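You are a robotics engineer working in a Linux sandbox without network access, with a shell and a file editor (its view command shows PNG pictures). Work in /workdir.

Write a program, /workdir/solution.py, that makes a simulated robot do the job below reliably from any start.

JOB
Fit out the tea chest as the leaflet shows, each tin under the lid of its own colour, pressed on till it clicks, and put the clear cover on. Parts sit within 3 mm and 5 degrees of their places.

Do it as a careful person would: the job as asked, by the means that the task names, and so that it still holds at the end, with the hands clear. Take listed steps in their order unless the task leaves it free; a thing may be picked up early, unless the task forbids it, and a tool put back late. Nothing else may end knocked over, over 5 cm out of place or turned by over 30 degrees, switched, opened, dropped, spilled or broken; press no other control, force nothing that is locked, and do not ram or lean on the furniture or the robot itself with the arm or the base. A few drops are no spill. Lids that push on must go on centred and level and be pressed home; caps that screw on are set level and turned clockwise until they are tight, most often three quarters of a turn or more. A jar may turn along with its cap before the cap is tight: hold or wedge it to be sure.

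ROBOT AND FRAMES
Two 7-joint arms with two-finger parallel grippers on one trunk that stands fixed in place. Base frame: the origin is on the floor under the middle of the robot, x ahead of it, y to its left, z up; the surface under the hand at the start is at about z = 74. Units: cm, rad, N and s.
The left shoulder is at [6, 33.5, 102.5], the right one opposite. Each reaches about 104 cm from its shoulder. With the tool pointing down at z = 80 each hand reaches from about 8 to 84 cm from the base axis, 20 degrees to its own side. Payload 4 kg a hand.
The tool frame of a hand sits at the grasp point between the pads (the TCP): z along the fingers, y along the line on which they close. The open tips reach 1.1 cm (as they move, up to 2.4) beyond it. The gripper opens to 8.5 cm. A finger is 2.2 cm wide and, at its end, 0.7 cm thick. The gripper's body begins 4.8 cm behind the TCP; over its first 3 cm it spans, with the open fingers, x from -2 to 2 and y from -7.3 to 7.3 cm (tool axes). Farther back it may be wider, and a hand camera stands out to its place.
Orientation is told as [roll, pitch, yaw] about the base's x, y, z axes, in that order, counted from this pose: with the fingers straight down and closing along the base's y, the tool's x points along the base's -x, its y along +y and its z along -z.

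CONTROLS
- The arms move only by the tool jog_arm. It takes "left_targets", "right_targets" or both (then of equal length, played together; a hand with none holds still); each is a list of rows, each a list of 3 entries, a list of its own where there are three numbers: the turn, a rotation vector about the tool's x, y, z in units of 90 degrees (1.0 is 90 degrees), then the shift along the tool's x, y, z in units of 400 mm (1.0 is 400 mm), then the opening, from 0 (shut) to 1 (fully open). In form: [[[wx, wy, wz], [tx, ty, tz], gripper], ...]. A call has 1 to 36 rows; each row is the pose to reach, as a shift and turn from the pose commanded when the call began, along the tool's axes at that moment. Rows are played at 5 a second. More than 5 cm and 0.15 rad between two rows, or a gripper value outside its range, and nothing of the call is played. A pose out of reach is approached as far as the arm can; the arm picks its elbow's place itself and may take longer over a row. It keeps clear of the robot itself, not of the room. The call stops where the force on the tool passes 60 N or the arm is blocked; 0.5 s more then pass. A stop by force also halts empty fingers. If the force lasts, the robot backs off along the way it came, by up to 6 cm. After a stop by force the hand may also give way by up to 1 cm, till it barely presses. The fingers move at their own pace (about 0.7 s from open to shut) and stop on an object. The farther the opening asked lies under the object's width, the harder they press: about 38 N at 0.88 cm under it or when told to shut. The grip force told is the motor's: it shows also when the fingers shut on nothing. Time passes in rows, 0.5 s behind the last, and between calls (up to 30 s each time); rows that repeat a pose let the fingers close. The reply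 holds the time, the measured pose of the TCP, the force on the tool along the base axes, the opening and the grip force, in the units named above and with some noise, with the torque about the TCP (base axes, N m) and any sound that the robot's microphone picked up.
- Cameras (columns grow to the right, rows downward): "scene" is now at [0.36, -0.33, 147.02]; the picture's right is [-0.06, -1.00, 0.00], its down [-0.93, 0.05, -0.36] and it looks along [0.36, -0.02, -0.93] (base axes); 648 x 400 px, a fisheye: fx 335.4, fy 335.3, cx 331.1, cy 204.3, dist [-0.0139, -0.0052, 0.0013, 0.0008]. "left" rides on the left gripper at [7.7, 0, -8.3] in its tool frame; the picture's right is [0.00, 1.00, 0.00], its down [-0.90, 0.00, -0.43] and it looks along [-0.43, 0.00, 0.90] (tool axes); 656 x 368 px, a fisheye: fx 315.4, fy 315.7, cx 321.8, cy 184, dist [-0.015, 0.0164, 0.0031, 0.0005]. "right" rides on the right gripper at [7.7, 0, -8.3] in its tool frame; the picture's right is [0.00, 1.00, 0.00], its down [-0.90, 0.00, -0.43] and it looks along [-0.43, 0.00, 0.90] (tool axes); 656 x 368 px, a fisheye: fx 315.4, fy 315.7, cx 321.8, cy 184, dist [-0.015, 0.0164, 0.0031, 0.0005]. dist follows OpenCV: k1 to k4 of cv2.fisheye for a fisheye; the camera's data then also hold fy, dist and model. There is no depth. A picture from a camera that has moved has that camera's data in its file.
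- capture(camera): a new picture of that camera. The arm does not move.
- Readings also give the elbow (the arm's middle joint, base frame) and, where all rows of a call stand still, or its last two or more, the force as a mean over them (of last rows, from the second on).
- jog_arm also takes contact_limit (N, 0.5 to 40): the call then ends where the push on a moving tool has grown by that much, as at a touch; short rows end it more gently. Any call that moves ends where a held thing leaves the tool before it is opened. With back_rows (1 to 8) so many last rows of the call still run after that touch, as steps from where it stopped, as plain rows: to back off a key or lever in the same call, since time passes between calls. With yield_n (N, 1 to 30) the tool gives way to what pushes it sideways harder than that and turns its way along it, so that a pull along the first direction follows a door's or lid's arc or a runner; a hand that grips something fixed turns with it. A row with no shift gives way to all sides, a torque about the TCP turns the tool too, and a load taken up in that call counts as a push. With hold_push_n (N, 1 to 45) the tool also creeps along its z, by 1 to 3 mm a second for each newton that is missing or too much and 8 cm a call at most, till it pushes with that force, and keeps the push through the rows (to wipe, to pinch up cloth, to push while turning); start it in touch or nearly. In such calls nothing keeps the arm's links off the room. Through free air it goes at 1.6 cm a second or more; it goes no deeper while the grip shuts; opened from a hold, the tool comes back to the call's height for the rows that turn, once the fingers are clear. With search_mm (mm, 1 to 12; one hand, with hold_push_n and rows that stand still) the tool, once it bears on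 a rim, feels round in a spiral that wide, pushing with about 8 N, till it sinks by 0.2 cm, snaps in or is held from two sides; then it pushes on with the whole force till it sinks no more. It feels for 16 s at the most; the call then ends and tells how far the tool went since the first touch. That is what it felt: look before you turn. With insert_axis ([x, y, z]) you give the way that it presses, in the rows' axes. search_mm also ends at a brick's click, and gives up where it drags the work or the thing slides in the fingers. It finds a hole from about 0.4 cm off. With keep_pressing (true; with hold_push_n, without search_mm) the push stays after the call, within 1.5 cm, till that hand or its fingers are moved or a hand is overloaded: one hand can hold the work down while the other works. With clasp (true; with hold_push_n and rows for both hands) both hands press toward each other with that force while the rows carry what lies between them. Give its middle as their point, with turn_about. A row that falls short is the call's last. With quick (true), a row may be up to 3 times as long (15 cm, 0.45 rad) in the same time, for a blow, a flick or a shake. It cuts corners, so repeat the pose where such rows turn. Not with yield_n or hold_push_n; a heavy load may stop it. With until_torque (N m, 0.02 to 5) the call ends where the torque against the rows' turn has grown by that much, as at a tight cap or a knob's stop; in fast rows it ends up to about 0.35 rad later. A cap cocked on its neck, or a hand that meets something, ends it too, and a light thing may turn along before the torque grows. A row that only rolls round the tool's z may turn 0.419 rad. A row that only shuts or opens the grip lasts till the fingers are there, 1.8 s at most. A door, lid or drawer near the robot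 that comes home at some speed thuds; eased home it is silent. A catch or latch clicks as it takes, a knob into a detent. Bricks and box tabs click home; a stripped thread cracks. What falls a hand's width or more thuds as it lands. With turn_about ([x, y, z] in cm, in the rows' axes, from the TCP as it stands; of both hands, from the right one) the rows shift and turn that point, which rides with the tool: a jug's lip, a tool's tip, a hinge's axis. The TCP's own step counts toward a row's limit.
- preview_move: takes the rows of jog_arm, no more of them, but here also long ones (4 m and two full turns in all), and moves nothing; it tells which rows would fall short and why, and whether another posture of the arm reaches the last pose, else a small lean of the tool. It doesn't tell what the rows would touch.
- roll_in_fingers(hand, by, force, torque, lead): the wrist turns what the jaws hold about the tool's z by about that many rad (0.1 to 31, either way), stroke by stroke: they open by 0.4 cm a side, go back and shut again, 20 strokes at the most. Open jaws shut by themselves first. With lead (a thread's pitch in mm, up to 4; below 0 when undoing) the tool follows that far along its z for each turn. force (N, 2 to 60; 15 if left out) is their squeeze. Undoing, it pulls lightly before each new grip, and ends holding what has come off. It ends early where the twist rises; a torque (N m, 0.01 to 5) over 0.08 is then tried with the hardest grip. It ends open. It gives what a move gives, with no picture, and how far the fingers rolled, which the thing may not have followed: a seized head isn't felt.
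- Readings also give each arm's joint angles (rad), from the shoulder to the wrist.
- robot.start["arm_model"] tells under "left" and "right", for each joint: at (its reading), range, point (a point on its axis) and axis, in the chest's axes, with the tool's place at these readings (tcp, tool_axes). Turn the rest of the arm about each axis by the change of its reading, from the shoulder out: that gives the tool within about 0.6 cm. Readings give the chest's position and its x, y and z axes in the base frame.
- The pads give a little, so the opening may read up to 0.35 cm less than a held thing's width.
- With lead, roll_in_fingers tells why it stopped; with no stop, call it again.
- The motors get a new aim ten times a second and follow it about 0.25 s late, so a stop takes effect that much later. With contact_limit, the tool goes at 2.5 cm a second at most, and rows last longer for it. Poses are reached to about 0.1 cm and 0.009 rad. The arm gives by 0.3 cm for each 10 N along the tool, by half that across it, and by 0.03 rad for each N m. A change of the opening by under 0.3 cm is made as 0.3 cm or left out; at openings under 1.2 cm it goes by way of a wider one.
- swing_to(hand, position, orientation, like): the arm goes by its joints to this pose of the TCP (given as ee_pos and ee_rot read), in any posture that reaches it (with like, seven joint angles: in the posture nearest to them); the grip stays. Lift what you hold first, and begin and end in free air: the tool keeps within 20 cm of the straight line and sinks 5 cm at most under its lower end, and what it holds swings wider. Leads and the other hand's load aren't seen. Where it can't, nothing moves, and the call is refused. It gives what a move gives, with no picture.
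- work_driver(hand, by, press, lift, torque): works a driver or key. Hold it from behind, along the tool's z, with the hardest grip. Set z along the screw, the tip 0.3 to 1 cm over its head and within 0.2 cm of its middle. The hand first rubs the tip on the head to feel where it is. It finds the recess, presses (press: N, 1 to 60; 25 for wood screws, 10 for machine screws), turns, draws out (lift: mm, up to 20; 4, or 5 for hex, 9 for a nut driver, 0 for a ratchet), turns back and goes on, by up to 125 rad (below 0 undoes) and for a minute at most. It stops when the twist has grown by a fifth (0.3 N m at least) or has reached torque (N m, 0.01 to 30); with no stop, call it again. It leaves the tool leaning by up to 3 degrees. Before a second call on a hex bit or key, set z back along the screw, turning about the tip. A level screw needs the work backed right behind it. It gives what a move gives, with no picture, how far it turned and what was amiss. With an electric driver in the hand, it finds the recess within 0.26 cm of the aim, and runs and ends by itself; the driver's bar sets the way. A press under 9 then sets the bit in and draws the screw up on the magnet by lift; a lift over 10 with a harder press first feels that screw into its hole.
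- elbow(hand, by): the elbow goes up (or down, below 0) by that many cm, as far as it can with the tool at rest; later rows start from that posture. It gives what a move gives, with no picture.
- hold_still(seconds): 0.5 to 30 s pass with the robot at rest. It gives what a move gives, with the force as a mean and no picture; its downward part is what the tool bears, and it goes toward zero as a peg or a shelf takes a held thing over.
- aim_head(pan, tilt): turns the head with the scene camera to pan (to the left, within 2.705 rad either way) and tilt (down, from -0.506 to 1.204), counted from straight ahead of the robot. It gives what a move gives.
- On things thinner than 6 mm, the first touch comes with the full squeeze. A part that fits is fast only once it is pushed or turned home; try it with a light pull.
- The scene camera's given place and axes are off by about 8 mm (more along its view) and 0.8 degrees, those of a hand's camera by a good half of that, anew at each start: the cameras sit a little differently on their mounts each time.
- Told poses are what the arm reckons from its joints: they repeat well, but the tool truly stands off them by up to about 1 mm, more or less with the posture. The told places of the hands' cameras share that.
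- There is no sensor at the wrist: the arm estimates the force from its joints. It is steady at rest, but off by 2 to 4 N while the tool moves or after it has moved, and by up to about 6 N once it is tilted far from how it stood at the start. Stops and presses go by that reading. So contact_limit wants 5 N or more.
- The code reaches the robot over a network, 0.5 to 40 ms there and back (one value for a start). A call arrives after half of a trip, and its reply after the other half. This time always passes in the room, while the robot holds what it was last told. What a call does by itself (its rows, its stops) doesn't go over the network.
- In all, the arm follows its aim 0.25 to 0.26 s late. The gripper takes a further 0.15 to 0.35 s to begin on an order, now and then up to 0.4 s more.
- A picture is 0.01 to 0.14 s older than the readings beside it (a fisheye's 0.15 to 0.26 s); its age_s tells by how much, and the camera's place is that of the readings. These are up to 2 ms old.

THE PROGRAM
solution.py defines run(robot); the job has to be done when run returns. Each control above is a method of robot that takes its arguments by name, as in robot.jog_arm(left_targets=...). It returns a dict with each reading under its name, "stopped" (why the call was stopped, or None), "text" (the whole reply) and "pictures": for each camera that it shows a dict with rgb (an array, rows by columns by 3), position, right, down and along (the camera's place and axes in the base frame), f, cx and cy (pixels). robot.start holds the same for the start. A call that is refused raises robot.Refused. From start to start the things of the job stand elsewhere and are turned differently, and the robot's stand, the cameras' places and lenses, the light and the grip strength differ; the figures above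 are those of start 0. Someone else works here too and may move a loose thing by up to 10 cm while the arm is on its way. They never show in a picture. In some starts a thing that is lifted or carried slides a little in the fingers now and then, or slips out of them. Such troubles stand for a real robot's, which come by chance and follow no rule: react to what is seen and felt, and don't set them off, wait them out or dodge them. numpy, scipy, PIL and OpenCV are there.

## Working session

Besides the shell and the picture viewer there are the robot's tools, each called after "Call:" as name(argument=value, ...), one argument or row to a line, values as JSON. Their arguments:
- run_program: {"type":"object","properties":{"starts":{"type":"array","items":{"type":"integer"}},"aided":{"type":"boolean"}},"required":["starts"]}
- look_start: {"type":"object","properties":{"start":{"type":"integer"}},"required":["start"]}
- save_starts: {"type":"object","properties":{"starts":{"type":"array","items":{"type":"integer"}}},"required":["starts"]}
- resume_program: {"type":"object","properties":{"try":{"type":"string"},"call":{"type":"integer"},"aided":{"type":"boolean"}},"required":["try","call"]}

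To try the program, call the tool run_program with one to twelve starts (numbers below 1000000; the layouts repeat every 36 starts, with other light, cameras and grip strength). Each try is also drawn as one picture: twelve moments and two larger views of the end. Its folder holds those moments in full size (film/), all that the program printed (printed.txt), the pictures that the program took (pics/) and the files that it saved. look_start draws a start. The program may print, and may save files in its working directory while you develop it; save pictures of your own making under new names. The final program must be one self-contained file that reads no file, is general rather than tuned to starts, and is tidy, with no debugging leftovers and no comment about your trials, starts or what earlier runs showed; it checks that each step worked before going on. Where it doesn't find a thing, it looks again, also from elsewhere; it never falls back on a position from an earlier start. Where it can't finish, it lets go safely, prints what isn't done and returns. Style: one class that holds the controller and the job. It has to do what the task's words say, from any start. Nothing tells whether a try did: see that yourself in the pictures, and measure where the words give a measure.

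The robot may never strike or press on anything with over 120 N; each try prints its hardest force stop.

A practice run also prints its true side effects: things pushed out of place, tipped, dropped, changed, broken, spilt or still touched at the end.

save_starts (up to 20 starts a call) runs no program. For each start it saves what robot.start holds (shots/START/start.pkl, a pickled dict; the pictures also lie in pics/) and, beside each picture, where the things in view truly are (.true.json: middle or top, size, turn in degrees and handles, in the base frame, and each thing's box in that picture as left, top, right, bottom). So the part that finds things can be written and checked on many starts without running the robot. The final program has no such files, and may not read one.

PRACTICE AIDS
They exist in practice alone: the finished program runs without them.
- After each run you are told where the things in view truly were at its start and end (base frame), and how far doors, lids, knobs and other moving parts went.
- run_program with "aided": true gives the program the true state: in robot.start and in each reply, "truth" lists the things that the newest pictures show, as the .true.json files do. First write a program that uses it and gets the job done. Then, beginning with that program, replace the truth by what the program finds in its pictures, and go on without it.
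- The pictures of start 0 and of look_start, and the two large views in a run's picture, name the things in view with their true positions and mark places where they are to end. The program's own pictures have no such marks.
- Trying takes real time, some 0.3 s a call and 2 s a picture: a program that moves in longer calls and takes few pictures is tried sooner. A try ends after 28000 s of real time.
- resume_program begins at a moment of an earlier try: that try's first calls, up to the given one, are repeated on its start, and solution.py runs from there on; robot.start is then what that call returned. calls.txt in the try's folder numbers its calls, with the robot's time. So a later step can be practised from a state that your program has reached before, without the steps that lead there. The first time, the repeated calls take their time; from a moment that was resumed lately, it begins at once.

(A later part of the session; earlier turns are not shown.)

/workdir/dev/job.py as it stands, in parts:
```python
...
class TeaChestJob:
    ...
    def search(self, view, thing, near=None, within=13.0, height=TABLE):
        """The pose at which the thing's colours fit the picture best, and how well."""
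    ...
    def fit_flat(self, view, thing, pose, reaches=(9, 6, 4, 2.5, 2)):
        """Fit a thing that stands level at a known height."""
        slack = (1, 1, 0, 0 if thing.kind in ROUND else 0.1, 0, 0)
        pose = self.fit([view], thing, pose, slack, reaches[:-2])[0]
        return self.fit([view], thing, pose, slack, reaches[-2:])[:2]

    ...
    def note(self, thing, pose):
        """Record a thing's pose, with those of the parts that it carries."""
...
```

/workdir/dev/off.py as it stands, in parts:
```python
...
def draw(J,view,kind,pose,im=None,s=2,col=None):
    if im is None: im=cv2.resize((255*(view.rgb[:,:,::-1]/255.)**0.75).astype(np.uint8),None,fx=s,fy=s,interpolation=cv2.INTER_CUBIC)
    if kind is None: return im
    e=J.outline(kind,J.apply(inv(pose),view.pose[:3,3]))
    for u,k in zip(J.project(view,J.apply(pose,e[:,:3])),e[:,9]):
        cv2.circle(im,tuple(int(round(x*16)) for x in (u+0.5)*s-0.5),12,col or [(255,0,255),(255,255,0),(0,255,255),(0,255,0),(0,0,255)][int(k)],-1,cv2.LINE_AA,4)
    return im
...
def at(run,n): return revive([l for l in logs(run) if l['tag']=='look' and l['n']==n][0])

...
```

```bash
cd /workdir && sed -n 800,1200p dev/job.py
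```

```text
                places = [self.chest.pose @ home @ grasp.pose for home in self.homes(part)]
                twists = np.array([self.twist(hand, p) for p in places])
                costs = [self.reach_cost(hand, p, 5) * grasp.direct for p in places] + 0.15 * np.abs(twists - PI)
                now = self.twist(hand, self.tool(hand))
                for pick, extra in zip(picks, extras):
                    twist = self.twist(hand, pick)
                    total = (grasp.cost + extra + self.reach_cost(hand, pick, 4) + 0.1 * abs(twist - now)
                             + 0.01 * norm(self.to_wrist(hand, pick)) + min(costs + 0.15 * np.abs(twists - twist)))
                    options.append(SimpleNamespace(cost=total, hand=hand, pick=pick, grasp=grasp, opening=opening))
        return min(options, key=lambda option: option.cost)

    # ---------------------------------------------------------------- picking up

    def holds(self, hand):
        """Whether the fingers still have their part; one that is gone is taken to lie below them."""
        part = self.held[hand]
        if part and abs(self.state[hand + "_width"] - part.grasp.width + 0.03) > 0.38:
            x, y = (self.tool(hand) @ part.grip)[:2, 3]
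            part.pose, self.held[hand] = self.frame(x, y, TABLE), None
        return self.held[hand] is not None

    def lookout(self, hand, part, pick, higher):
        """A pose over this one from which the camera sees a divider from above, other parts from the side."""
        if part.kind in HALF_LENGTH:
            return self.viewpoint(hand, self.apply(part.pose, 3.4 * UP), self.yaw(pick), 21 + higher)
        away = self.frame(yaw=self.yaw(pick))[:3, 0]
        offset = (pick[:3, :3] @ CAMERA_PLACE) @ away
        return self.within_reach(hand, self.frame(*away * min(0, -7 - offset)) @ self.raised(pick, 6.5 + higher))

    def approach(self, part):
        """Bring a hand over the part and measure it and its neighbours; gives the plan to take it."""
        plan = self.plan(part)
        for attempt in range(6):
            hand, expected = plan.hand, part.pose
            self.take_over(hand)
            self.opening[hand] = 8.5
            self.travel(hand, self.lookout(hand, part, plan.pick, 1.5 * attempt))
            view = self.look(hand)
            found = self.locate(view, part)
            if not found:
                self.find(hand, part)
            for other in self.parts:
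                if (other.kind in ROUND and other is not part and not other.done
                        and norm((other.pose - part.pose)[:3, 3]) < 20):
                    self.locate(view, other)
            plan = self.plan(part)
            if found and plan.hand == hand and norm((part.pose - expected)[:3, 3]) < 3.5:
                return plan
        raise RuntimeError(f"the {part.name} could not be measured")

    def grab(self, hand, part, pick, grasp, opening):
        """Come down on a part with the fingers this far open and shut them; gives whether it is held."""
        self.opening[hand] = opening
        top = part.pose[2, 3] + max(solid[6] for solid in SOLIDS[part.kind])
        above = self.raised(pick, top + 1.2 - self.lowest(hand, pick))
        self.travel(hand, above, rest=2)
        self.move(hand, pick, step=0.5, contact_limit=10)
        if norm((self.tool(hand) - pick)[:3, 3]) < 0.35:
            self.set_opening(hand, max(0, grasp.width - 1.0))
            part.grip = inv(grasp.pose)
            part.grip[[0, 2], 3] = (inv(self.tool(hand)) @ part.pose)[[0, 2], 3]
            if abs(self.state[hand + "_width"] - grasp.width) < 0.4:
                part.grasp, part.pose, self.held[hand] = grasp, None, part
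                return True
            self.set_opening(hand, max(opening, self.state[hand + "_width"] + 0.6))
        self.move(hand, above)
        return False

    def pick(self, part):
        """Take the part and lift it; gives the hand, or None."""
        plan = self.approach(part)
        hand = plan.hand
        if self.grab(hand, part, plan.pick, plan.grasp, plan.opening):
            self.move(hand, self.within_reach(hand, self.raised(self.tool(hand), 2.0)), step=0.7)
        return hand if self.holds(hand) else None

    def release(self, hand, pose):
        """Let go of the part at this pose, and draw the fingers up and away."""
        part, self.held[hand] = self.held[hand], None
        part.pose = pose
        self.set_opening(hand, part.grasp.width + (0.4 if part.kind == "scoop" else 1.0))
        self.move(hand, self.within_reach(hand, self.raised(self.tool(hand), 3.5)), step=1.2)

    def free_place(self, hand, part):
        """A pose on the bare table where the hand can set the part down and take it up with ease."""
        spots = np.array([(x, y, TABLE) for x in range(36, 66, 3) for y in range(-36, 37, 3)])
        size = max(np.hypot(abs(x) + a, b) + r for x, _, a, b, r, _, _ in SOLIDS[part.kind])
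        room = self.clearance(spots + 0.3 * UP, self.scenery(part)) - size
        spot = spots[np.argmin(np.maximum(0, 8 - room) + 0.05 * norm(spots - (52, 20 * SIDE[hand], TABLE), axis=1))]
        now = self.twist(hand, self.tool(hand))
        return min((self.frame(*spot, yaw) for yaw in np.arange(24) * PI / 12),
                   key=lambda p: self.reach_cost(hand, p @ inv(part.grip), 5)
                   + 0.15 * abs(self.twist(hand, p @ inv(part.grip)) - now))

    def put_down(self, hand):
        """Set the held part down on the table, firmly enough to bring it level if it has tilted."""
        part = self.held[hand]
        pose = self.free_place(hand, part)
        goal = pose @ inv(part.grip)
        self.travel(hand, self.raised(goal, 4.5))
        if self.holds(hand):
            self.move(hand, self.raised(goal, -1.0), step=0.4, contact_limit=12)
        if self.holds(hand):
            self.release(hand, pose)

    # ---------------------------------------------------------------- putting in place

    def measure_grip(self, view, part):
        """Find how the part sits in the fingers, where it may have slid; gives whether it was seen."""
        pivot = inv(part.grip) @ self.frame(z=self.tip(part.grasp.width) - 0.5)
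        spin = 0 if part.kind in ROUND else 0.01
        best, most = view.tool @ part.grip, 0.5
        for sunk in (0, 0.5, 1.0):
            pose, share, _ = self.fit([view], part, self.raised(view.tool @ part.grip, -sunk),
                                      (0.2, 0.1, 0.15, spin, 0.015, 0.003), (10, 6, 4, 3), pivot)
            if share > most:
                best, most = pose, share + 0.1
        part.grip = inv(view.tool) @ best
        return most > 0.5

    def measure_chest(self, view):
        """Refine the chest's pose; gives whether the picture shows it where it was."""
        pose, share = self.fit_flat(view, self.chest, self.chest.pose, (4, 3, 2.5, 2))
        if share > 0.5:
            self.note(self.chest, pose)
        return share > 0.5

    def line_up(self, hand, part):
        """Hold the part over its place and measure both; gives the pose to bring it to, or None."""
        def effort(home):
            pose = self.chest.pose @ home @ inv(part.grip)
            twist = self.twist(hand, pose)
            return self.reach_cost(hand, pose, 5) + 0.15 * (abs(twist - now) + abs(twist - PI))

        now = self.twist(hand, self.tool(hand))
        home = min(self.homes(part), key=effort)
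        for attempt in range(4):
            hover = self.raised(self.chest.pose @ home @ inv(part.grip), DEPTH[part.kind] + 2.5 + 1.5 * attempt)
            if part.kind == "lid":
                hover = self.raised(hover, 1.0) @ self.frame(x=-3.0)
            self.travel(hand, self.within_reach(hand, hover))
            if not self.holds(hand):
                break
            view = self.look(hand)
            seen = self.measure_grip(view, part)
            part.pose = view.tool @ part.grip
            chest_seen = self.measure_chest(view)
            target = self.chest.pose @ home
            if part.kind == "lid" and chest_seen:
                tin = self.tins[part.colour]
                pose, share = self.fit_flat(view, tin, tin.pose)
                tin.pose, seen = (pose, seen) if share > 0.5 else (tin.pose, False)
                target[:2, 3] = tin.pose[:2, 3]
            part.pose = None
            if not chest_seen:
                self.find(hand, self.chest)
            elif seen or attempt > 1:
                return target
        return None

    def lower(self, hand, part, target, depth, sway=0.0):
        """Bring the held part straight down to the target; gives by how much it stays above it.

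        With `sway` it goes to and fro along its length as it enters, to feel for its slots.
        """
        goal = target @ inv(part.grip)
        self.move(hand, self.raised(goal, depth + 0.6), step=1.2, rest=1)
        poses = [self.raised(target @ self.frame(sway * np.sin(k * PI / 4)), depth + 0.1 - 0.06 * k) @ inv(part.grip)
                 for k in range(13 if sway else 1)]
        poses += self.line(poses[-1], self.raised(goal, -0.03 if part.kind == "scoop" else -0.3), 0.4)
        self.jog(hand, poses, contact_limit=8)
        return self.tool(hand)[2, 3] - goal[2, 3]

    def press(self, hand, part, target):
        """Press the held lid on till it clicks, then set the tin back in the middle of its cell."""
        for force in (20, 30, 42):
            if not self.clicked:
                self.jog(hand, [self.tool(hand)] * 8, hold_push_n=force)
        short = (self.tool(hand) @ part.grip)[2, 3] - target[2, 3]
        self.move(hand, self.raised(self.tool(hand), 2.4), step=0.8, rest=1)
        if not self.clicked and short > 0.15:
            return False
        target[:2, 3] = (self.chest.pose @ part.home)[:2, 3]
        self.lower(hand, part, target, 0)
        return True

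    def place(self, hand, part):
        """Carry the part to the chest and put it in; gives whether it went home."""
        target = self.line_up(hand, part)
        if target is None:
            return False
        self.clicked = False
        sway = min(0.1 + 0.05 * part.tries, 0.2) if part.kind in HALF_LENGTH else 0
        short = self.lower(hand, part, target, DEPTH[part.kind], sway)
        if not self.holds(hand):
            return False
        home = short < 0.7 and self.press(hand, part, target) if part.kind == "lid" else short < 0.3
        if home:
            self.release(hand, self.chest.pose @ part.home if part.kind == "scoop" else target)
        else:
            part.tries += 1
            self.move(hand, self.raised(target @ inv(part.grip), DEPTH[part.kind] + 6), step=1.0)
        return home

    # ---------------------------------------------------------------- checking

    def offset(self, view, part):
        """Measure a part in the chest; gives how far it is off its place, or None if it is not seen."""
        pose, share = self.fit_flat(view, part, part.pose, (6, 4, 3, 2))
        if share < 0.45:
            return None
        part.pose = pose
        x, y, _, yaw, _, _ = self.figures(inv(self.chest.pose @ part.home) @ pose)
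        return max(np.hypot(x, y), 0 if part.kind in ROUND else 3.4 * abs(np.sin(yaw)))

    def adjust(self, hand, part):
        """Take a part that stands in the chest once more and set it right."""
        target = self.chest.pose @ part.home
        if part.kind in ROUND:
            target[:3, :3] = part.pose[:3, :3]
        elif target[:3, 0] @ part.pose[:3, 0] < 0:
            target = target @ self.frame(yaw=PI)
        if part.kind == "scoop":
            self.slide(hand, part, target)
        elif self.grab(hand, part, part.pose @ part.grasp.pose, part.grasp, part.grasp.width + 1.0):
            self.move(hand, self.raised(self.tool(hand), 0.5))
            self.lower(hand, part, target, 0)
            self.release(hand, target)

    def slide(self, hand, scoop, target):
        """Draw the scoop along its narrow bay with the shut fingertips pressed on its handle."""
        touch = min((self.frame(-0.3, 0, 1.6 + self.tip(0), s * PI / 2) @ TOOL_DOWN for s in (-1, 1)),
                    key=lambda t: abs(self.twist(hand, scoop.pose @ t) - PI))
        self.opening[hand] = 0
        self.travel(hand, self.raised(scoop.pose @ touch, 3))
        self.move(hand, self.raised(scoop.pose @ touch, -0.4), step=0.4, contact_limit=5)
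        start = self.tool(hand)
        end = target @ inv(scoop.pose) @ start
        self.jog(hand, [start] * 3 + self.line(start, end, 0.1) + [end] * 2, hold_push_n=6)
        self.move(hand, self.raised(self.tool(hand), 4), step=1.0)
        scoop.pose = target

    def check(self, hand, part):
        """See that a part sits in its place, and set it right if not; gives whether it does."""
        for attempt in range(5):
            view = self.look_at(hand, part, 19 + attempt)
            if not self.measure_chest(view):
                self.find(hand, self.chest)
                continue
            off = self.offset(view, part)
            if off is None:
                continue
            if off < (0.3 if part.kind in HALF_LENGTH or attempt > 2 else 0.17):
                return True
            if part.kind not in HALF_LENGTH:
                self.adjust(hand, part)
        return False

    # ---------------------------------------------------------------- the job

    def install(self, part):
        for _ in range(6):
            hand = self.pick(part)
            if hand and part.grasp.direct and self.place(hand, part):
                part.done = self.check(hand, part)
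                if part.done:
                    return
                break
            if hand and self.holds(hand):
                self.put_down(hand)
        raise RuntimeError(f"the {part.name} could not be put in its place")

    def take_stock(self):
        missing = self.overview([self.chest, self.rack, self.leaflet, *self.parts[4:]])
        if missing:
            raise RuntimeError("not found: " + ", ".join(t.name for t in missing))
        for hand in ("right", "left"):
            self.calibrate(hand)

    def run(self):
        try:
            self.take_stock()
            for part in self.parts:
                if not part.done:
                    self.install(part)
        except (RuntimeError, self.robot.Refused) as trouble:
            print("Stopped:", trouble)
        for hand in SIDE:
            if self.holds(hand):
                self.put_down(hand)
            self.park(hand)
        left = [part.name for part in self.parts if not part.done]
        print("Not done: " + ", ".join(left) if left else "The tea chest is fitted out.")


def run(robot):
    TeaChestJob(robot).run()
```

```bash
cd /workdir && cat dev/hook.py dev/mk.py dev/off.py; cat dev/x3.py; grep -n -A40 "=== long" runs/013_start1/log.txt | cut -c1-200
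```

```text
# ======================= DEBUG HOOK (dev only) =======================
import pickle, sys, time, base64, traceback
np.set_printoptions(precision=2, suppress=True, linewidth=200)
RESUME = None
ONLY = None
KEEP = ("mount", "held", "opening", "aim", "chest", "rack", "leaflet", "dividers", "tins", "lids", "scoop", "cover", "parts")


class Tap:
    def __init__(s, robot):
        s._r = robot; s.n = 0; s.start = robot.start; s.Refused = robot.Refused; s.truth = robot.start.get("truth"); s.t = 0

    def __getattr__(s, name):
        f = getattr(s._r, name)
        def call(**kw):
            s.n += 1
            r = f(**kw)
            if r.get("truth"): s.truth = r["truth"]
            s.t = r.get("time_s", s.t)
            if name not in ("capture", "preview_move"):
                hand = s.hand = "left" if "left_targets" in kw else "right" if "right_targets" in kw else kw.get("hand", s.__dict__.get("hand"))
                extra = {k: v for k, v in kw.items() if not k.endswith("_targets")}
                odd = [l for l in r["text"].split("\n") if not l.startswith(("time_s", "left_", "right_", "chest ", "head pan", "left joints allow", "right joints allow"))]
                who = [fr.name for fr in traceback.extract_stack() if fr.name not in ("call", "run", "jog", "<module>")][-2:]
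                line = f"  [{s.n}] t{s.t:.0f} {'>'.join(who)} {name if name != 'jog_arm' else len(kw[hand + '_targets'])} {extra or ''}"
                if hand:
                    line += f" {hand[0].upper()} {np.array(r[hand + '_ee_pos'])} {np.round(r[hand + '_ee_rot'], 3).tolist()} F{r[hand + '_wrist_force']} w{r[hand + '_width']} g{r[hand + '_finger_force']}"
                print(line + ("  !! " + " | ".join(odd).split("; the commanded")[0].replace("the force on the tool changed by as much as was asked", "touch") + "".join(" | " + o for o in odd[1:] if o.startswith("heard")) if odd else ""))
            return r
        return call


def fig(J, p):
    f = J.figures(p)
    return f"({f[0]:.2f} {f[1]:.2f} {f[2]:.2f} | {np.degrees(f[3]):.1f} {np.degrees(f[4]):.1f} {np.degrees(f[5]):.1f})"


class Debug(TeaChestJob):
    def __init__(self, robot):
        super().__init__(Tap(robot))
        self.log = []
        if RESUME:
            d = pickle.loads(base64.b64decode(RESUME))
            self.robot.n = d["n"]
            self.__dict__.update(d["job"])
            if "left_ee_pos" not in self.state:
                self.state = d["state"]
            self.resumed = True

    def snapshot(self, tag, **more):
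        job = {k: v for k, v in self.__dict__.items() if k not in ("robot", "state", "log", "resumed")}
        state = {k: v for k, v in self.state.items() if k not in ("pictures", "arm_model")}
        self.log.append(pickle.dumps(dict(n=self.robot.n, tag=tag, job=job, state=state, truth=self.robot.truth, **more)))

    def look(self, camera):
        v = super().look(camera)
        who = [fr.name for fr in traceback.extract_stack() if fr.name not in ("run", "look", "<module>")][-1]
        print(f"  [{self.robot.n}] look {camera} ({who})")
        self.snapshot("look", camera=camera, who=who, lens={k: x for k, x in v.lens.items() if k != "rgb"})
        return v

    def true_of(self, th):
        n = {"chest": "tea chest", "scoop": "tea scoop", "cover": "clear chest cover", "tin": f"{th.colour} tea tin", "lid": f"{th.colour} tin lid", "long": "long divider", "short": "short divider"}.get(th.kind)
        return [t for t in self.robot.truth or [] if t["name"] == n]

    def versus(self, th, pose):
        c = self.true_of(th)
        if not c: return ""
        h = max(s[6] for s in SOLIDS[th.kind])
        mid = self.apply(pose, (0, 0, h / 2))
        t = min(c, key=lambda t: norm(mid - t["centre"]))
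        dy = (np.degrees(self.figures(pose)[3]) - t["yaw"] - (90 if th.kind == "scoop" else 0) + 90) % 180 - 90
        return f" err{mid - t['centre']}" + ("" if th.colour else f" {dy:.1f}deg") + (f" truetilt {t['tilt']}" if t.get("tilt") else "")

    def search(self, view, thing, *a, **k):
        r = super().search(view, thing, *a, **k)
        print(f"    search {thing.name} {r[1]:.2f} {fig(self, r[0])}{self.versus(thing, r[0])}")
        return r

    def fit(self, views, thing, *a, **k):
        r = super().fit(views, thing, *a, **k)
        self.last_fit = None
        print(f"    fit {thing.name} {r[1]:.2f} {fig(self, r[0])}{self.versus(thing, r[0])}" + (f" shift {fig(self, r[2])}" if len(views) > 1 else ""))
        return r

    def plan(self, part, *a, **k):
        r = super().plan(part, *a, **k)
        print(f"    plan {part.name} {r.hand} cost {r.cost:.1f} pick {fig(self, r.pick @ TOOL_DOWN)}")
        return r

    def offset(self, view, part):
        r = super().offset(view, part)
        print(f"    offset {part.name} {r} {fig(self, inv(self.chest.pose) @ part.pose)}")
        return r

    def holds(self, hand):
        part = self.held[hand]
        r = super().holds(hand)
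        if part and not r: print(f"LOST {part.name} call {self.robot.n} at {fig(self, self.tool(hand))}")
        return r

    def measure_grip(self, view, part):
        old = part.grip
        r = super().measure_grip(view, part)
        d = self.figures(inv(old) @ part.grip)
        print(f"    grip {part.name} {r} change {fig(self, inv(old) @ part.grip)}")
        return r

    def install(self, part):
        print(f"=== {part.name} (call {self.robot.n})")
        self.snapshot("install", part=part.name)
        if ONLY and not any(o in part.name for o in ONLY): return
        return super().install(part)

    def take_stock(self):
        if not RESUME: super().take_stock()


def run(robot):
    import io
    out, sys.stdout = sys.stdout, io.StringIO()
    job = Debug(robot)
    t0 = time.process_time()
    try:
        job.run()
    except Exception:
        traceback.print_exc(file=sys.stdout)
    print("calls", job.robot.n, "cpu", round(time.process_time() - t0), "robot time", job.robot.t)
    pickle.dump(job.log, open("log.pkl", "wb"))
    text, sys.stdout = sys.stdout.getvalue(), out
    open("log.txt", "w").write(text)
    print("\n".join(l for l in text.split("\n") if l and not l.startswith((" ", "==="))) [-500:])
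#!/usr/bin/env python3
# mk.py clean | dbg [only=a,b] [resume=RUN:CALL]
import sys,pickle,base64
src=open('/workdir/dev/job.py').read()
if sys.argv[1]!='clean':
    hook=open('/workdir/dev/hook.py').read()
    for a in sys.argv[2:]:
        k,v=a.split('=')
        if k=='only': hook=hook.replace('ONLY = None',f'ONLY = {v.split(",")!r}')
        if k=='resume':
            run,n=v.split(':')
            L=[b for b in pickle.load(open(f'/workdir/runs/{run}/log.pkl','rb')) if (d:=pickle.loads(b))['tag']=='install' and d['n']==int(n)]
            hook=hook.replace('RESUME = None',f'RESUME = {base64.b64encode(L[0]).decode()!r}')
        if k=='extra': hook+=open(v).read()
    src+=hook
open('/workdir/solution.py','w').write(src)
compile(src,'solution.py','exec'); print('ok',len(src.split('\n')))
import sys,pickle,json,glob,time; sys.path.insert(0,'/workdir/dev')
import numpy as np, cv2
from types import SimpleNamespace as NS
import job; from job import *
np.set_printoptions(precision=2,suppress=True,linewidth=170)
def start(i): return TeaChestJob(NS(start=pickle.load(open(f'/workdir/shots/{i}/start.pkl','rb'))))
def draw(J,view,kind,pose,im=None,s=2,col=None):
    if im is None: im=cv2.resize((255*(view.rgb[:,:,::-1]/255.)**0.75).astype(np.uint8),None,fx=s,fy=s,interpolation=cv2.INTER_CUBIC)
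    if kind is None: return im
    e=J.outline(kind,J.apply(inv(pose),view.pose[:3,3]))
    for u,k in zip(J.project(view,J.apply(pose,e[:,:3])),e[:,9]):
        cv2.circle(im,tuple(int(round(x*16)) for x in (u+0.5)*s-0.5),12,col or [(255,0,255),(255,255,0),(0,255,255),(0,255,0),(0,0,255)][int(k)],-1,cv2.LINE_AA,4)
    return im
import os
def logs(run):
    """snapshots of a run; looks get .view and .J"""
    d=f'/workdir/runs/{run}'; L=[pickle.loads(b) for b in pickle.load(open(d+'/log.pkl','rb'))]
    files=[f for f in sorted(glob.glob(d+'/pics/*.png')) if not os.path.basename(f).startswith('000')]
    looks=[l for l in L if l['tag']=='look']
    for l,f in zip(looks[::-1],files[::-1]): l['file']=f
    return L
def revive(l,cls=None):
    J=TeaChestJob.__new__(cls or TeaChestJob); J.__dict__.update(pickle.loads(pickle.dumps(l['job']))); J.state=l['state']; J.truth=l['truth']
    if 'file' not in l: return J
    return J,J.view_of(l['camera'],dict(l['lens'],rgb=cv2.imread(l['file'])[:,:,::-1]))
def at(run,n): return revive([l for l in logs(run) if l['tag']=='look' and l['n']==n][0])

def truth_of(J,th,pose):
    n={"chest":"tea chest","scoop":"tea scoop","cover":"clear chest cover","tin":f"{th.colour} tea tin","lid":f"{th.colour} tin lid","long":"long divider","short":"short divider"}.get(th.kind)
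    c=[t for t in J.truth or [] if t['name']==n]
    if not c: return None
    mid=J.apply(pose,(0,0,max(s[6] for s in SOLIDS[th.kind])/2)); t=min(c,key=lambda t:norm(mid-t['centre']))
    return (mid-t['centre'])@pose[:3,:3], t

class Debug(Debug):
    """dividers only, with a deliberate error along their length"""
    ERR = [0.16, -0.16, 0.22, -0.2]
    def line_up(self, hand, part):
        t = super().line_up(hand, part)
        if t is not None and part.kind in HALF_LENGTH and part.tries == 0:
            e = self.ERR[[d is part for d in self.dividers].index(True)]; print("    inject", e); t = t @ self.frame(e)
        return t
254:=== long divider (call 99)
255-    plan long divider left cost 6.9 pick (80.31 28.47 80.22 | -92.1 0.0 5.2)
256-  [100] t199 approach>travel 25  L [78.77 24.73 89.57] [0.152, 0.3, -1.602] F[-2.3, -0.1, -0.2] w8.53 g0.0
257-  [101] look left (approach)
258-    search rack 0.96 (76.00 26.92 74.00 | -92.6 0.0 0.0)
259-    fit long divider 0.50 (80.42 26.91 75.80 | -91.9 0.0 0.0) err[-0.08 -0.09  0.  ] 0.1deg
260-    fit long divider 0.50 (80.42 26.89 75.80 | -91.9 0.0 0.0) err[-0.08 -0.11  0.  ] 0.1deg
261-  [102] t201 look_at>travel 6  L [73.41 26.15 94.11] [0.143, 0.299, -1.606] F[-1.9, -1.3, -0.1] w8.53 g0.1
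262-  [103] look left (look_at)
263-    search rack 0.94 (76.08 27.48 74.00 | -91.7 0.0 0.0)
264-    search red tin 0.44 (62.60 20.17 74.00 | 32.3 0.0 0.0) err[-0.3   0.27  0.  ]
265-    plan long divider left cost 6.9 pick (80.42 29.30 80.22 | -91.7 -0.0 5.2)
266-  [104] t203 approach>travel 5  L [78.8  25.72 91.16] [0.154, 0.301, -1.604] F[-1.2, -0.6, 1.8] w8.53 g0.0
267-  [105] look left (approach)
268-    search rack 0.95 (76.00 27.24 74.00 | -92.1 0.0 0.0)
269-    fit long divider 0.50 (80.41 26.95 75.80 | -91.9 0.0 0.0) err[-0.09 -0.05  0.  ] 0.1deg
270-    fit long divider 0.50 (80.41 26.93 75.80 | -91.9 0.0 0.0) err[-0.09 -0.07  0.  ] 0.1deg
271-  [106] t205 look_at>travel 5  L [73.36 26.5  94.08] [0.154, 0.301, -1.604] F[0.0, -0.2, 2.0] w8.53 g0.1
272-  [107] look left (look_at)
273-    search rack 0.95 (76.04 27.60 74.00 | -92.1 0.0 0.0)
274-    search red tin 0.40 (63.16 20.81 74.00 | 34.1 0.0 0.0) err[0.26 0.91 0.  ]
275-    plan long divider left cost 6.8 pick (80.39 29.39 80.22 | -92.1 0.0 5.2)
276-  [108] t208 approach>travel 5  L [78.56 26.06 92.54] [0.147, 0.3, -1.607] F[-1.6, -2.2, 0.4] w8.53 g0.1
277-  [109] look left (approach)
278-    search rack 0.96 (75.96 26.96 74.00 | -91.3 0.0 0.0)
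279-    fit long divider 0.50 (80.40 26.91 75.80 | -91.8 0.0 0.0) err[-0.1  -0.09  0.  ] 0.2deg
280-    fit long divider 0.50 (80.40 26.89 75.80 | -91.9 0.0 0.0) err[-0.1  -0.11  0.  ] 0.1deg
281-  [110] t210 look_at>travel 5  L [73.4  26.22 94.13] [0.147, 0.3, -1.606] F[0.0, -1.8, 0.8] w8.53 g0.0
282-  [111] look left (look_at)
283-    search rack 0.95 (76.08 26.68 74.00 | -92.1 0.0 0.0)
284-    search red tin 0.48 (61.88 20.61 74.00 | 33.6 0.0 0.0) err[-1.02  0.71  0.  ]
285-    plan long divider left cost 7.3 pick (80.43 28.47 80.22 | -92.1 0.0 5.2)
286-  [112] t212 approach>travel 5  L [78.36 25.45 94.05] [0.147, 0.3, -1.606] F[-0.4, -1.6, 1.0] w8.53 g0.1
287-  [113] look left (approach)
288-    search rack 0.97 (76.00 27.12 74.00 | -92.1 0.0 0.0)
289-    fit long divider 0.50 (80.41 26.93 75.80 | -91.8 0.0 0.0) err[-0.09 -0.07  0.  ] 0.2deg
290-    fit long divider 0.50 (80.41 26.90 75.80 | -91.8 0.0 0.0) err[-0.09 -0.1   0.  ] 0.2deg
291-  [114] t214 look_at>travel 5  L [73.52 26.35 94.07] [0.156, 0.3, -1.604] F[-1.6, -0.4, 1.0] w8.53 g0.1
292-  [115] look left (look_at)
293-    search rack 0.95 (76.12 27.52 74.00 | -92.1 0.0 0.0)
294-    search red tin 0.81 (62.48 20.01 74.00 | 35.0 0.0 0.0) err[-0.42  0.11  0.  ]
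```

```bash
cd /workdir && cat dev/t13.py; for r in 1 2 4; do echo "== $r"; grep -E "===|inject|fit (short|long)|grip|offset|LOST|put_down|lower" runs/013_start$r/log.txt | awk '!/fit/ || NR%1==0' | cut -c1-190 | grep -v "^    fit long" | head -60; done | head -120
```

```text
from off import *
cols=[]
for a in sys.argv[1:]:
    run,n=a.split(':'); J,v=at(run,int(n)); p=[d for d in J.dividers if not d.done][0]
    if J.held[v.camera]: pose=v.tool@p.grip
    else:
        pose,sc=J.search(v,J.rack,J.rack.pose[:3,3]); J.note(J.rack,pose); pose=J.fit_flat(v,p,p.pose)[0]
    e,t=truth_of(J,p,pose); pose=pose@J.frame(-e[0])
    E=J.outline(p.kind,J.apply(inv(pose),v.pose[:3,3])); E=E[E[:,4]!=0]
    a_,c,f=J.trace(v,E,pose,v.pose,6); U=J.project(v,J.apply(pose,E[:,:3])); ims=[]
    for x in (1,0,-1):
        sg=np.sign(J.apply(inv(pose),v.pose[:3,3])[0]); m=np.round(E[:,0]*sg/HALF_LENGTH[p.kind])==x
        if not m.any(): ims.append(np.zeros((240,180,3),np.uint8)); continue
        c0=U[m].mean(0); M=np.array([[6,0,90-6*c0[0]],[0,6,120-6*c0[1]]]); im=cv2.warpAffine(v.rgb[:,:,::-1],M,(180,240),flags=cv2.INTER_CUBIC); im=(255*(im.clip(0)/im.max())**0.8).astype(np.uint8)
        for u,w,ff in zip(U[m],a_[m],f[m]):
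            cv2.circle(im,tuple(int(x) for x in (M@[*u,1])),2,(0,0,255),-1)
            if ff: cv2.circle(im,tuple(int(x) for x in (M@[*w,1])),2,(255,0,0),-1)
        ims.append(im)
    im=np.vstack(ims); cv2.putText(im,a[4:],(5,15),0,0.5,(0,255,255)); cols.append(im)
cv2.imwrite('/tmp/a.png',np.hstack(cols))
== 1
=== short divider (call 26)
    fit short divider 1.00 (71.41 27.14 75.80 | -91.1 0.0 0.0) err[ 0.01 -0.06  0.  ] -0.1deg
    fit short divider 1.00 (71.41 27.12 75.80 | -91.1 0.0 0.0) err[ 0.01 -0.08  0.  ] -0.1deg
    fit short divider 1.00 (40.07 -8.67 80.60 | 106.4 0.5 0.1) err[-0.03 -0.06 -0.  ] -0.6deg
    fit short divider 1.00 (40.06 -8.65 80.50 | 106.4 -0.4 0.1) err[-0.03 -0.06 -0.1 ] -0.6deg
    fit short divider 0.50 (40.05 -8.60 79.77 | 106.5 0.4 0.1) err[-0.05  0.01 -0.83] -0.5deg
    grip short divider True change (-0.06 0.03 -0.04 | -0.2 0.4 -0.0)
    inject 0.16
  [35] t76 lower>move 3  L [39.93 -8.34 83.1 ] [0.0, -0.01, 1.85] F[-0.2, -0.7, 1.4] w0.47 g29.7
  [36] t81 place>lower 21 {'contact_limit': 8} L [40.03 -8.3  79.02] [0.0, -0.009, 1.859] F[-2.0, -0.4, 5.6] w0.53 g29.5
    fit short divider 0.50 (40.01 -8.34 74.75 | 106.1 0.0 0.0) err[-0.09  0.06  0.05] 0.1deg
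    fit short divider 1.00 (40.01 -8.33 74.75 | 106.1 0.0 0.0) err[-0.09  0.07  0.05] 0.1deg
    offset short divider 0.188879590217172 (-5.52 0.17 0.75 | 89.9 0.0 0.0)
=== short divider (call 40)
    fit short divider 0.50 (74.41 27.14 75.80 | -91.1 0.0 0.0) err[ 0.01 -0.06  0.  ] -0.1deg
    fit short divider 0.50 (74.41 27.18 75.80 | -91.1 0.0 0.0) err[ 0.01 -0.02  0.  ] -0.1deg
    fit short divider 1.00 (74.43 27.12 75.80 | -91.0 0.0 0.0) err[ 0.03 -0.08  0.  ] -0.0deg
    fit short divider 0.50 (74.43 27.14 75.80 | -91.0 0.0 0.0) err[ 0.03 -0.06  0.  ] -0.0deg
    fit short divider 0.50 (74.37 27.10 75.80 | -91.2 0.0 0.0) err[-0.03 -0.1   0.  ] -0.2deg
    fit short divider 0.50 (74.37 27.14 75.80 | -91.2 0.0 0.0) err[-0.03 -0.06  0.  ] -0.2deg
    fit short divider 1.00 (74.41 27.13 75.80 | -91.2 0.0 0.0) err[ 0.01 -0.07  0.  ] -0.2deg
    fit short divider 1.00 (74.41 27.14 75.80 | -91.2 0.0 0.0) err[ 0.01 -0.06  0.  ] -0.2deg
    fit short divider 1.00 (46.36 -6.81 80.38 | -74.0 -0.4 0.3) err[-0.05  0.   -0.02] 0.0deg
    fit short divider 1.00 (46.35 -6.78 80.28 | -74.0 0.5 0.3) err[-0.05  0.   -0.12] 0.0deg
    fit short divider 0.50 (46.34 -6.72 79.56 | -73.9 -0.2 0.3) err[-0.07  0.08 -0.84] 0.1deg
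    grip short divider True change (0.02 -0.02 -0.06 | -0.1 -0.4 0.0)
    inject -0.16
  [61] t119 lower>move 3  L [46.13 -6.61 83.13] [0.002, -0.01, 1.859] F[-0.5, -2.3, 0.7] w0.47 g30.0
  [62] t124 place>lower 21 {'contact_limit': 8} L [46.3  -6.6  79.02] [0.0, -0.003, 1.852] F[-2.8, 0.1, 5.0] w0.47 g30.1
    fit short divider 1.00 (46.33 -6.76 74.75 | -74.1 0.0 0.0) err[ 0.03 -0.16  0.05] -0.1deg
    fit short divider 1.00 (46.33 -6.76 74.75 | -74.1 0.0 0.0) err[ 0.03 -0.16  0.05] -0.1deg
    offset short divider 0.10600539450881585 (0.95 -0.10 0.75 | -90.2 0.0 0.0)
=== short divider (call 66)
    fit short divider 0.96 (77.44 27.12 75.80 | -91.8 0.0 0.0) err[-0.06  0.02  0.  ] -0.8deg
    fit short divider 1.00 (77.44 27.12 75.80 | -91.9 0.0 0.0) err[-0.06  0.02  0.  ] -0.9deg
    fit short divider 1.00 (52.55 -4.94 80.30 | -74.2 -1.0 -0.3) err[-0.05 -0.01  0.1 ] -0.2deg
    fit short divider 1.00 (52.54 -4.91 80.19 | -74.1 -0.1 -0.3) err[-0.05 -0.01 -0.01] -0.1deg
    fit short divider 1.00 (52.54 -4.89 80.09 | -74.1 0.8 -0.3) err[-0.05 -0.01 -0.11] -0.1deg
    grip short divider True change (0.02 -0.02 -0.43 | -0.3 -1.1 0.0)
    inject 0.22
  [75] t145 lower>move 3  L [52.61 -5.06 83.5 ] [0.0, -0.017, 1.86] F[-0.6, -1.1, 0.6] w0.47 g29.5
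  [76] t148 place>lower 21 {'contact_limit': 8} L [52.56 -5.04 82.88] [0.0, -0.014, 1.852] F[-0.5, 0.4, 2.0] w0.47 g30.1  !! stopped in row 11 (left hand): touch
  [78] t154 put_down>travel 16  L [35.94 26.99 83.46] [0.002, -0.028, 2.363] F[-1.4, -2.0, 0.6] w0.47 g29.7
  [79] t157 put_down>move 15 {'contact_limit': 12} L [36.07 26.99 78.83] [-0.003, -0.022, 2.363] F[-1.5, -1.6, 2.7] w0.47 g30.0  !! stopped in row 15 (left hand): touch
    fit short divider 0.50 (36.11 27.05 74.00 | -44.7 0.0 0.0) err[0.01 0.05 0.  ] 0.3deg
    fit short divider 0.50 (36.09 27.07 74.00 | -44.7 0.0 0.0) err[-0.01  0.07  0.  ] 0.3deg
    fit short divider 1.00 (36.18 26.98 74.00 | -44.8 0.0 0.0) err[ 0.08 -0.02  0.  ] 0.2deg
    fit short divider 1.00 (36.17 26.99 74.00 | -44.8 0.0 0.0) err[ 0.07 -0.01  0.  ] 0.2deg
    fit short divider 1.00 (52.42 -4.84 80.60 | -74.0 -0.2 -0.1) err[-0.08 -0.04 -0.  ] 0.0deg
    fit short divider 1.00 (52.42 -4.82 80.49 | -74.0 0.8 -0.1) err[-0.07 -0.04 -0.11] 0.0deg
    fit short divider 0.50 (52.40 -4.76 79.74 | -73.9 -0.1 -0.1) err[-0.1   0.05 -0.86] 0.1deg
    grip short divider True change (-0.06 -0.02 -0.01 | -0.1 -0.3 0.0)
  [94] t183 lower>move 3  L [52.46 -4.85 83.2 ] [0.002, -0.002, 1.853] F[-0.9, -0.9, 1.5] w0.47 g30.0
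  [95] t188 place>lower 21 {'contact_limit': 8} L [52.59 -4.98 79.04] [-0.002, -0.005, 1.853] F[-3.8, 0.2, 5.6] w0.47 g29.5
    fit short divider 0.50 (52.54 -4.81 74.75 | -74.1 0.0 0.0) err[-0.06  0.09  0.05] -0.1deg
    fit short divider 1.00 (52.53 -4.78 74.75 | -74.1 0.0 0.0) err[-0.07  0.12  0.05] -0.1deg
    offset short divider 0.08691092518369876 (7.45 0.07 0.75 | -90.1 0.0 0.0)
=== long divider (call 99)
== 2
=== short divider (call 25)
    fit short divider 1.00 (59.86 35.25 75.80 | -90.0 0.0 0.0) err[-0.04 -0.05  0.  ] 0.0deg
    fit short divider 0.50 (59.86 35.22 75.80 | -90.0 0.0 0.0) err[-0.04 -0.08  0.  ] 0.0deg
    fit short divider 1.00 (59.86 35.24 75.80 | -90.0 0.0 0.0) err[-0.04 -0.06  0.  ] 0.0deg
    fit short divider 1.00 (59.86 35.22 75.80 | -90.0 0.0 0.0) err[-0.04 -0.08  0.  ] 0.0deg
    fit short divider 1.00 (56.58 7.24 80.72 | 178.6 -0.2 -0.1) err[-0.12 -0.07  0.02] -0.4deg
    fit short divider 1.00 (56.52 7.27 80.23 | 178.6 -0.3 -0.1) err[-0.17 -0.03 -0.47] -0.4deg
    fit short divider 1.00 (56.47 7.30 79.74 | 178.7 -0.3 -0.1) err[-0.22 -0.   -0.96] -0.3deg
    grip short divider True change (0.06 0.06 -0.01 | -0.2 -0.1 -0.0)
    inject 0.16
  [38] t78 lower>move 3  L [56.51  7.32 83.1 ] [-0.001, 0.002, 3.121] F[-1.8, 0.4, -0.3] w0.47 g31.7
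  [39] t82 place>lower 21 {'contact_limit': 8} L [56.61  7.31 78.98] [-0.001, 0.0, 3.121] F[-2.0, 1.5, 6.2] w0.47 g30.9
    fit short divider 0.50 (56.47 7.33 74.75 | 178.7 0.0 0.0) err[-0.23 -0.07  0.05] -0.3deg
    fit short divider 1.00 (56.47 7.33 74.75 | 178.7 0.0 0.0) err[-0.23 -0.07  0.05] -0.3deg
    offset short divider 0.21108777444814253 (-5.63 -0.21 0.75 | -90.1 0.0 0.0)
=== short divider (call 43)
    fit short divider 1.00 (62.83 35.22 75.80 | -89.9 0.0 0.0) err[-0.07 -0.08  0.  ] 0.1deg
    fit short divider 1.00 (62.83 35.20 75.80 | -89.9 0.0 0.0) err[-0.07 -0.1   0.  ] 0.1deg
    fit short divider 1.00 (56.55 0.69 80.83 | 178.8 0.2 0.2) err[-0.06 -0.1   0.23] -0.2deg
    fit short divider 1.00 (56.80 0.72 80.32 | 178.8 0.3 0.2) err[ 0.19 -0.08 -0.28] -0.2deg
    fit short divider 1.00 (56.75 0.75 79.83 | 178.8 0.3 0.2) err[ 0.14 -0.05 -0.77] -0.2deg
    grip short divider True change (-0.03 0.07 -0.01 | -0.2 -0.0 -0.0)
    inject -0.16
  [52] t104 lower>move 3  L [56.87  0.89 83.  ] [0.001, 0.002, 3.115] F[-0.8, 1.5, -1.1] w0.47 g31.4
  [53] t109 place>lower 21 {'contact_limit': 8} L [56.74  0.86 79.22] [0.002, 0.002, 3.124] F[-2.7, 0.6, 0.0] w0.47 g31.4  !! stopped in row 21 (left hand): touch
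    fit short divider 0.50 (56.77 0.82 74.75 | 178.9 0.0 0.0) err[-0.03 -0.08  0.05] -0.1deg
    fit short divider 1.00 (56.73 0.83 74.75 | 178.9 0.0 0.0) err[-0.07 -0.07  0.05] -0.1deg
    offset short divider 0.17542360476837043 (0.86 0.17 0.75 | -89.9 0.0 0.0)
=== short divider (call 57)
    fit short divider 0.50 (65.83 35.13 75.80 | -90.1 0.0 0.0) err[-0.07 -0.17  0.  ] -0.1deg
    fit short divider 0.50 (65.83 35.11 75.80 | -90.1 0.0 0.0) err[-0.07 -0.19  0.  ] -0.1deg
    fit short divider 1.00 (65.81 35.20 75.80 | -90.2 0.0 0.0) err[-0.09 -0.1   0.  ] -0.2deg
    fit short divider 1.00 (65.81 35.19 75.80 | -90.2 0.0 0.0) err[-0.09 -0.11  0.  ] -0.2deg
    fit short divider 1.00 (56.41 -5.77 80.54 | 178.5 -0.0 -0.1) err[-0.09 -0.07 -0.06] -0.5deg
    fit short divider 1.00 (56.36 -5.73 80.05 | 178.5 -0.0 -0.1) err[-0.14 -0.03 -0.55] -0.5deg
    fit short divider 1.00 (56.31 -5.70 79.56 | 178.6 -0.1 -0.1) err[-0.19 -0.   -1.04] -0.4deg
    grip short divider True change (-0.02 0.05 -0.01 | -0.2 -0.0 -0.0)
    inject 0.22
  [70] t134 lower>move 3  L [56.17 -5.72 83.07] [-0.002, 0.002, 3.128] F[-1.5, 0.9, 0.1] w0.47 g32.1
  [71] t139 place>lower 21 {'contact_limit': 8} L [56.3  -5.67 79.  ] [-0.002, -0.002, 3.126] F[1.9, 0.4, 2.4] w0.47 g31.6
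    fit short divider 0.50 (56.22 -5.66 74.75 | 179.0 0.0 0.0) err[-0.18  0.04  0.05] 0.0deg
    fit short divider 1.00 (56.22 -5.66 74.75 | 179.0 0.0 0.0) err[-0.18  0.04  0.05] -0.0deg
    offset short divider 0.20638543087240885 (7.37 -0.20 0.75 | -89.7 0.0 0.0)
=== long divider (call 75)
== 4
=== short divider (call 25)
    fit short divider 1.00 (71.02 22.73 75.80 | -90.5 0.0 0.0) err[-0.08 -0.07  0.  ] -0.5deg
    fit short divider 0.50 (71.02 22.71 75.80 | -90.5 0.0 0.0) err[-0.08 -0.09  0.  ] -0.5deg
    fit short divider 1.00 (71.04 22.75 75.80 | -90.4 0.0 0.0) err[-0.06 -0.05  0.  ] -0.4deg
    fit short divider 1.00 (71.04 22.75 75.80 | -90.4 0.0 0.0) err[-0.06 -0.05  0.  ] -0.4deg
    fit short divider 1.00 (62.37 2.58 80.63 | 179.4 0.3 0.1) err[-0.14 -0.02 -0.07] -0.6deg
    fit short divider 1.00 (62.35 2.57 80.53 | 179.4 -0.6 0.1) err[-0.14 -0.02 -0.17] -0.6deg
    fit short divider 0.50 (62.65 2.56 79.83 | 179.5 0.3 0.1) err[ 0.14 -0.04 -0.87] -0.5deg
    grip short divider True change (0.02 0.03 -0.07 | -0.3 0.4 -0.0)
    inject 0.16
  [38] t77 lower>move 3  L [62.25  2.64 83.13] [-0.007, -0.002, -3.138] F[-1.8, -1.0, 2.0] w0.48 g40.1
  [39] t82 place>lower 21 {'contact_limit': 8} L [62.3   2.63 79.03] [0.0, -0.009, -3.138] F[-1.4, 1.2, 1.3] w0.48 g40.6
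    fit short divider 0.50 (62.20 2.65 74.75 | 180.0 0.0 0.0) err[-0.2   0.05  0.05] -0.0deg
    fit short divider 1.00 (62.20 2.65 74.75 | 180.0 0.0 0.0) err[-0.2   0.05  0.05] -0.0deg
    offset short divider 0.1921046345564062 (-5.57 -0.19 0.75 | -89.8 0.0 0.0)
```

```bash
cd /workdir/dev && grep -n "look left (approach)\|look right (approach)" ../runs/013_start2/log.txt ../runs/013_start4/log.txt | head -30; python3 t13.py 013_start1:101 013_start1:105 013_start1:42 013_start2:77 013_start2:27 && python3 - <<'E'
from off import *
J,v=at('013_start1',101); p=J.dividers[3]
pose,sc=J.search(v,J.rack,J.rack.pose[:3,3]); J.note(J.rack,pose); pose=J.fit_flat(v,p,p.pose)[0]
cv2.imwrite('/tmp/b.png',draw(J,v,'long',pose))
E
```

```text
../runs/013_start2/log.txt:56:  [27] look left (approach)
../runs/013_start2/log.txt:69:  [31] look left (approach)
../runs/013_start2/log.txt:105:  [45] look left (approach)
../runs/013_start2/log.txt:138:  [59] look left (approach)
../runs/013_start2/log.txt:147:  [63] look left (approach)
../runs/013_start2/log.txt:179:  [77] look left (approach)
../runs/013_start2/log.txt:188:  [81] look left (approach)
../runs/013_start2/log.txt:197:  [85] look left (approach)
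../runs/013_start2/log.txt:206:  [89] look left (approach)
../runs/013_start2/log.txt:215:  [93] look left (approach)
../runs/013_start2/log.txt:224:  [97] look left (approach)
../runs/013_start4/log.txt:56:  [27] look left (approach)
../runs/013_start4/log.txt:71:  [31] look left (approach)
../runs/013_start4/log.txt:109:  [45] look left (approach)
../runs/013_start4/log.txt:147:  [59] look left (approach)
../runs/013_start4/log.txt:162:  [63] look left (approach)
../runs/013_start4/log.txt:177:  [67] look left (approach)
../runs/013_start4/log.txt:215:  [81] look left (approach)
../runs/013_start4/log.txt:227:  [85] look left (approach)
../runs/013_start4/log.txt:239:  [89] look left (approach)
../runs/013_start4/log.txt:251:  [93] look left (approach)
../runs/013_start4/log.txt:263:  [97] look left (approach)
../runs/013_start4/log.txt:275:  [101] look left (approach)
```

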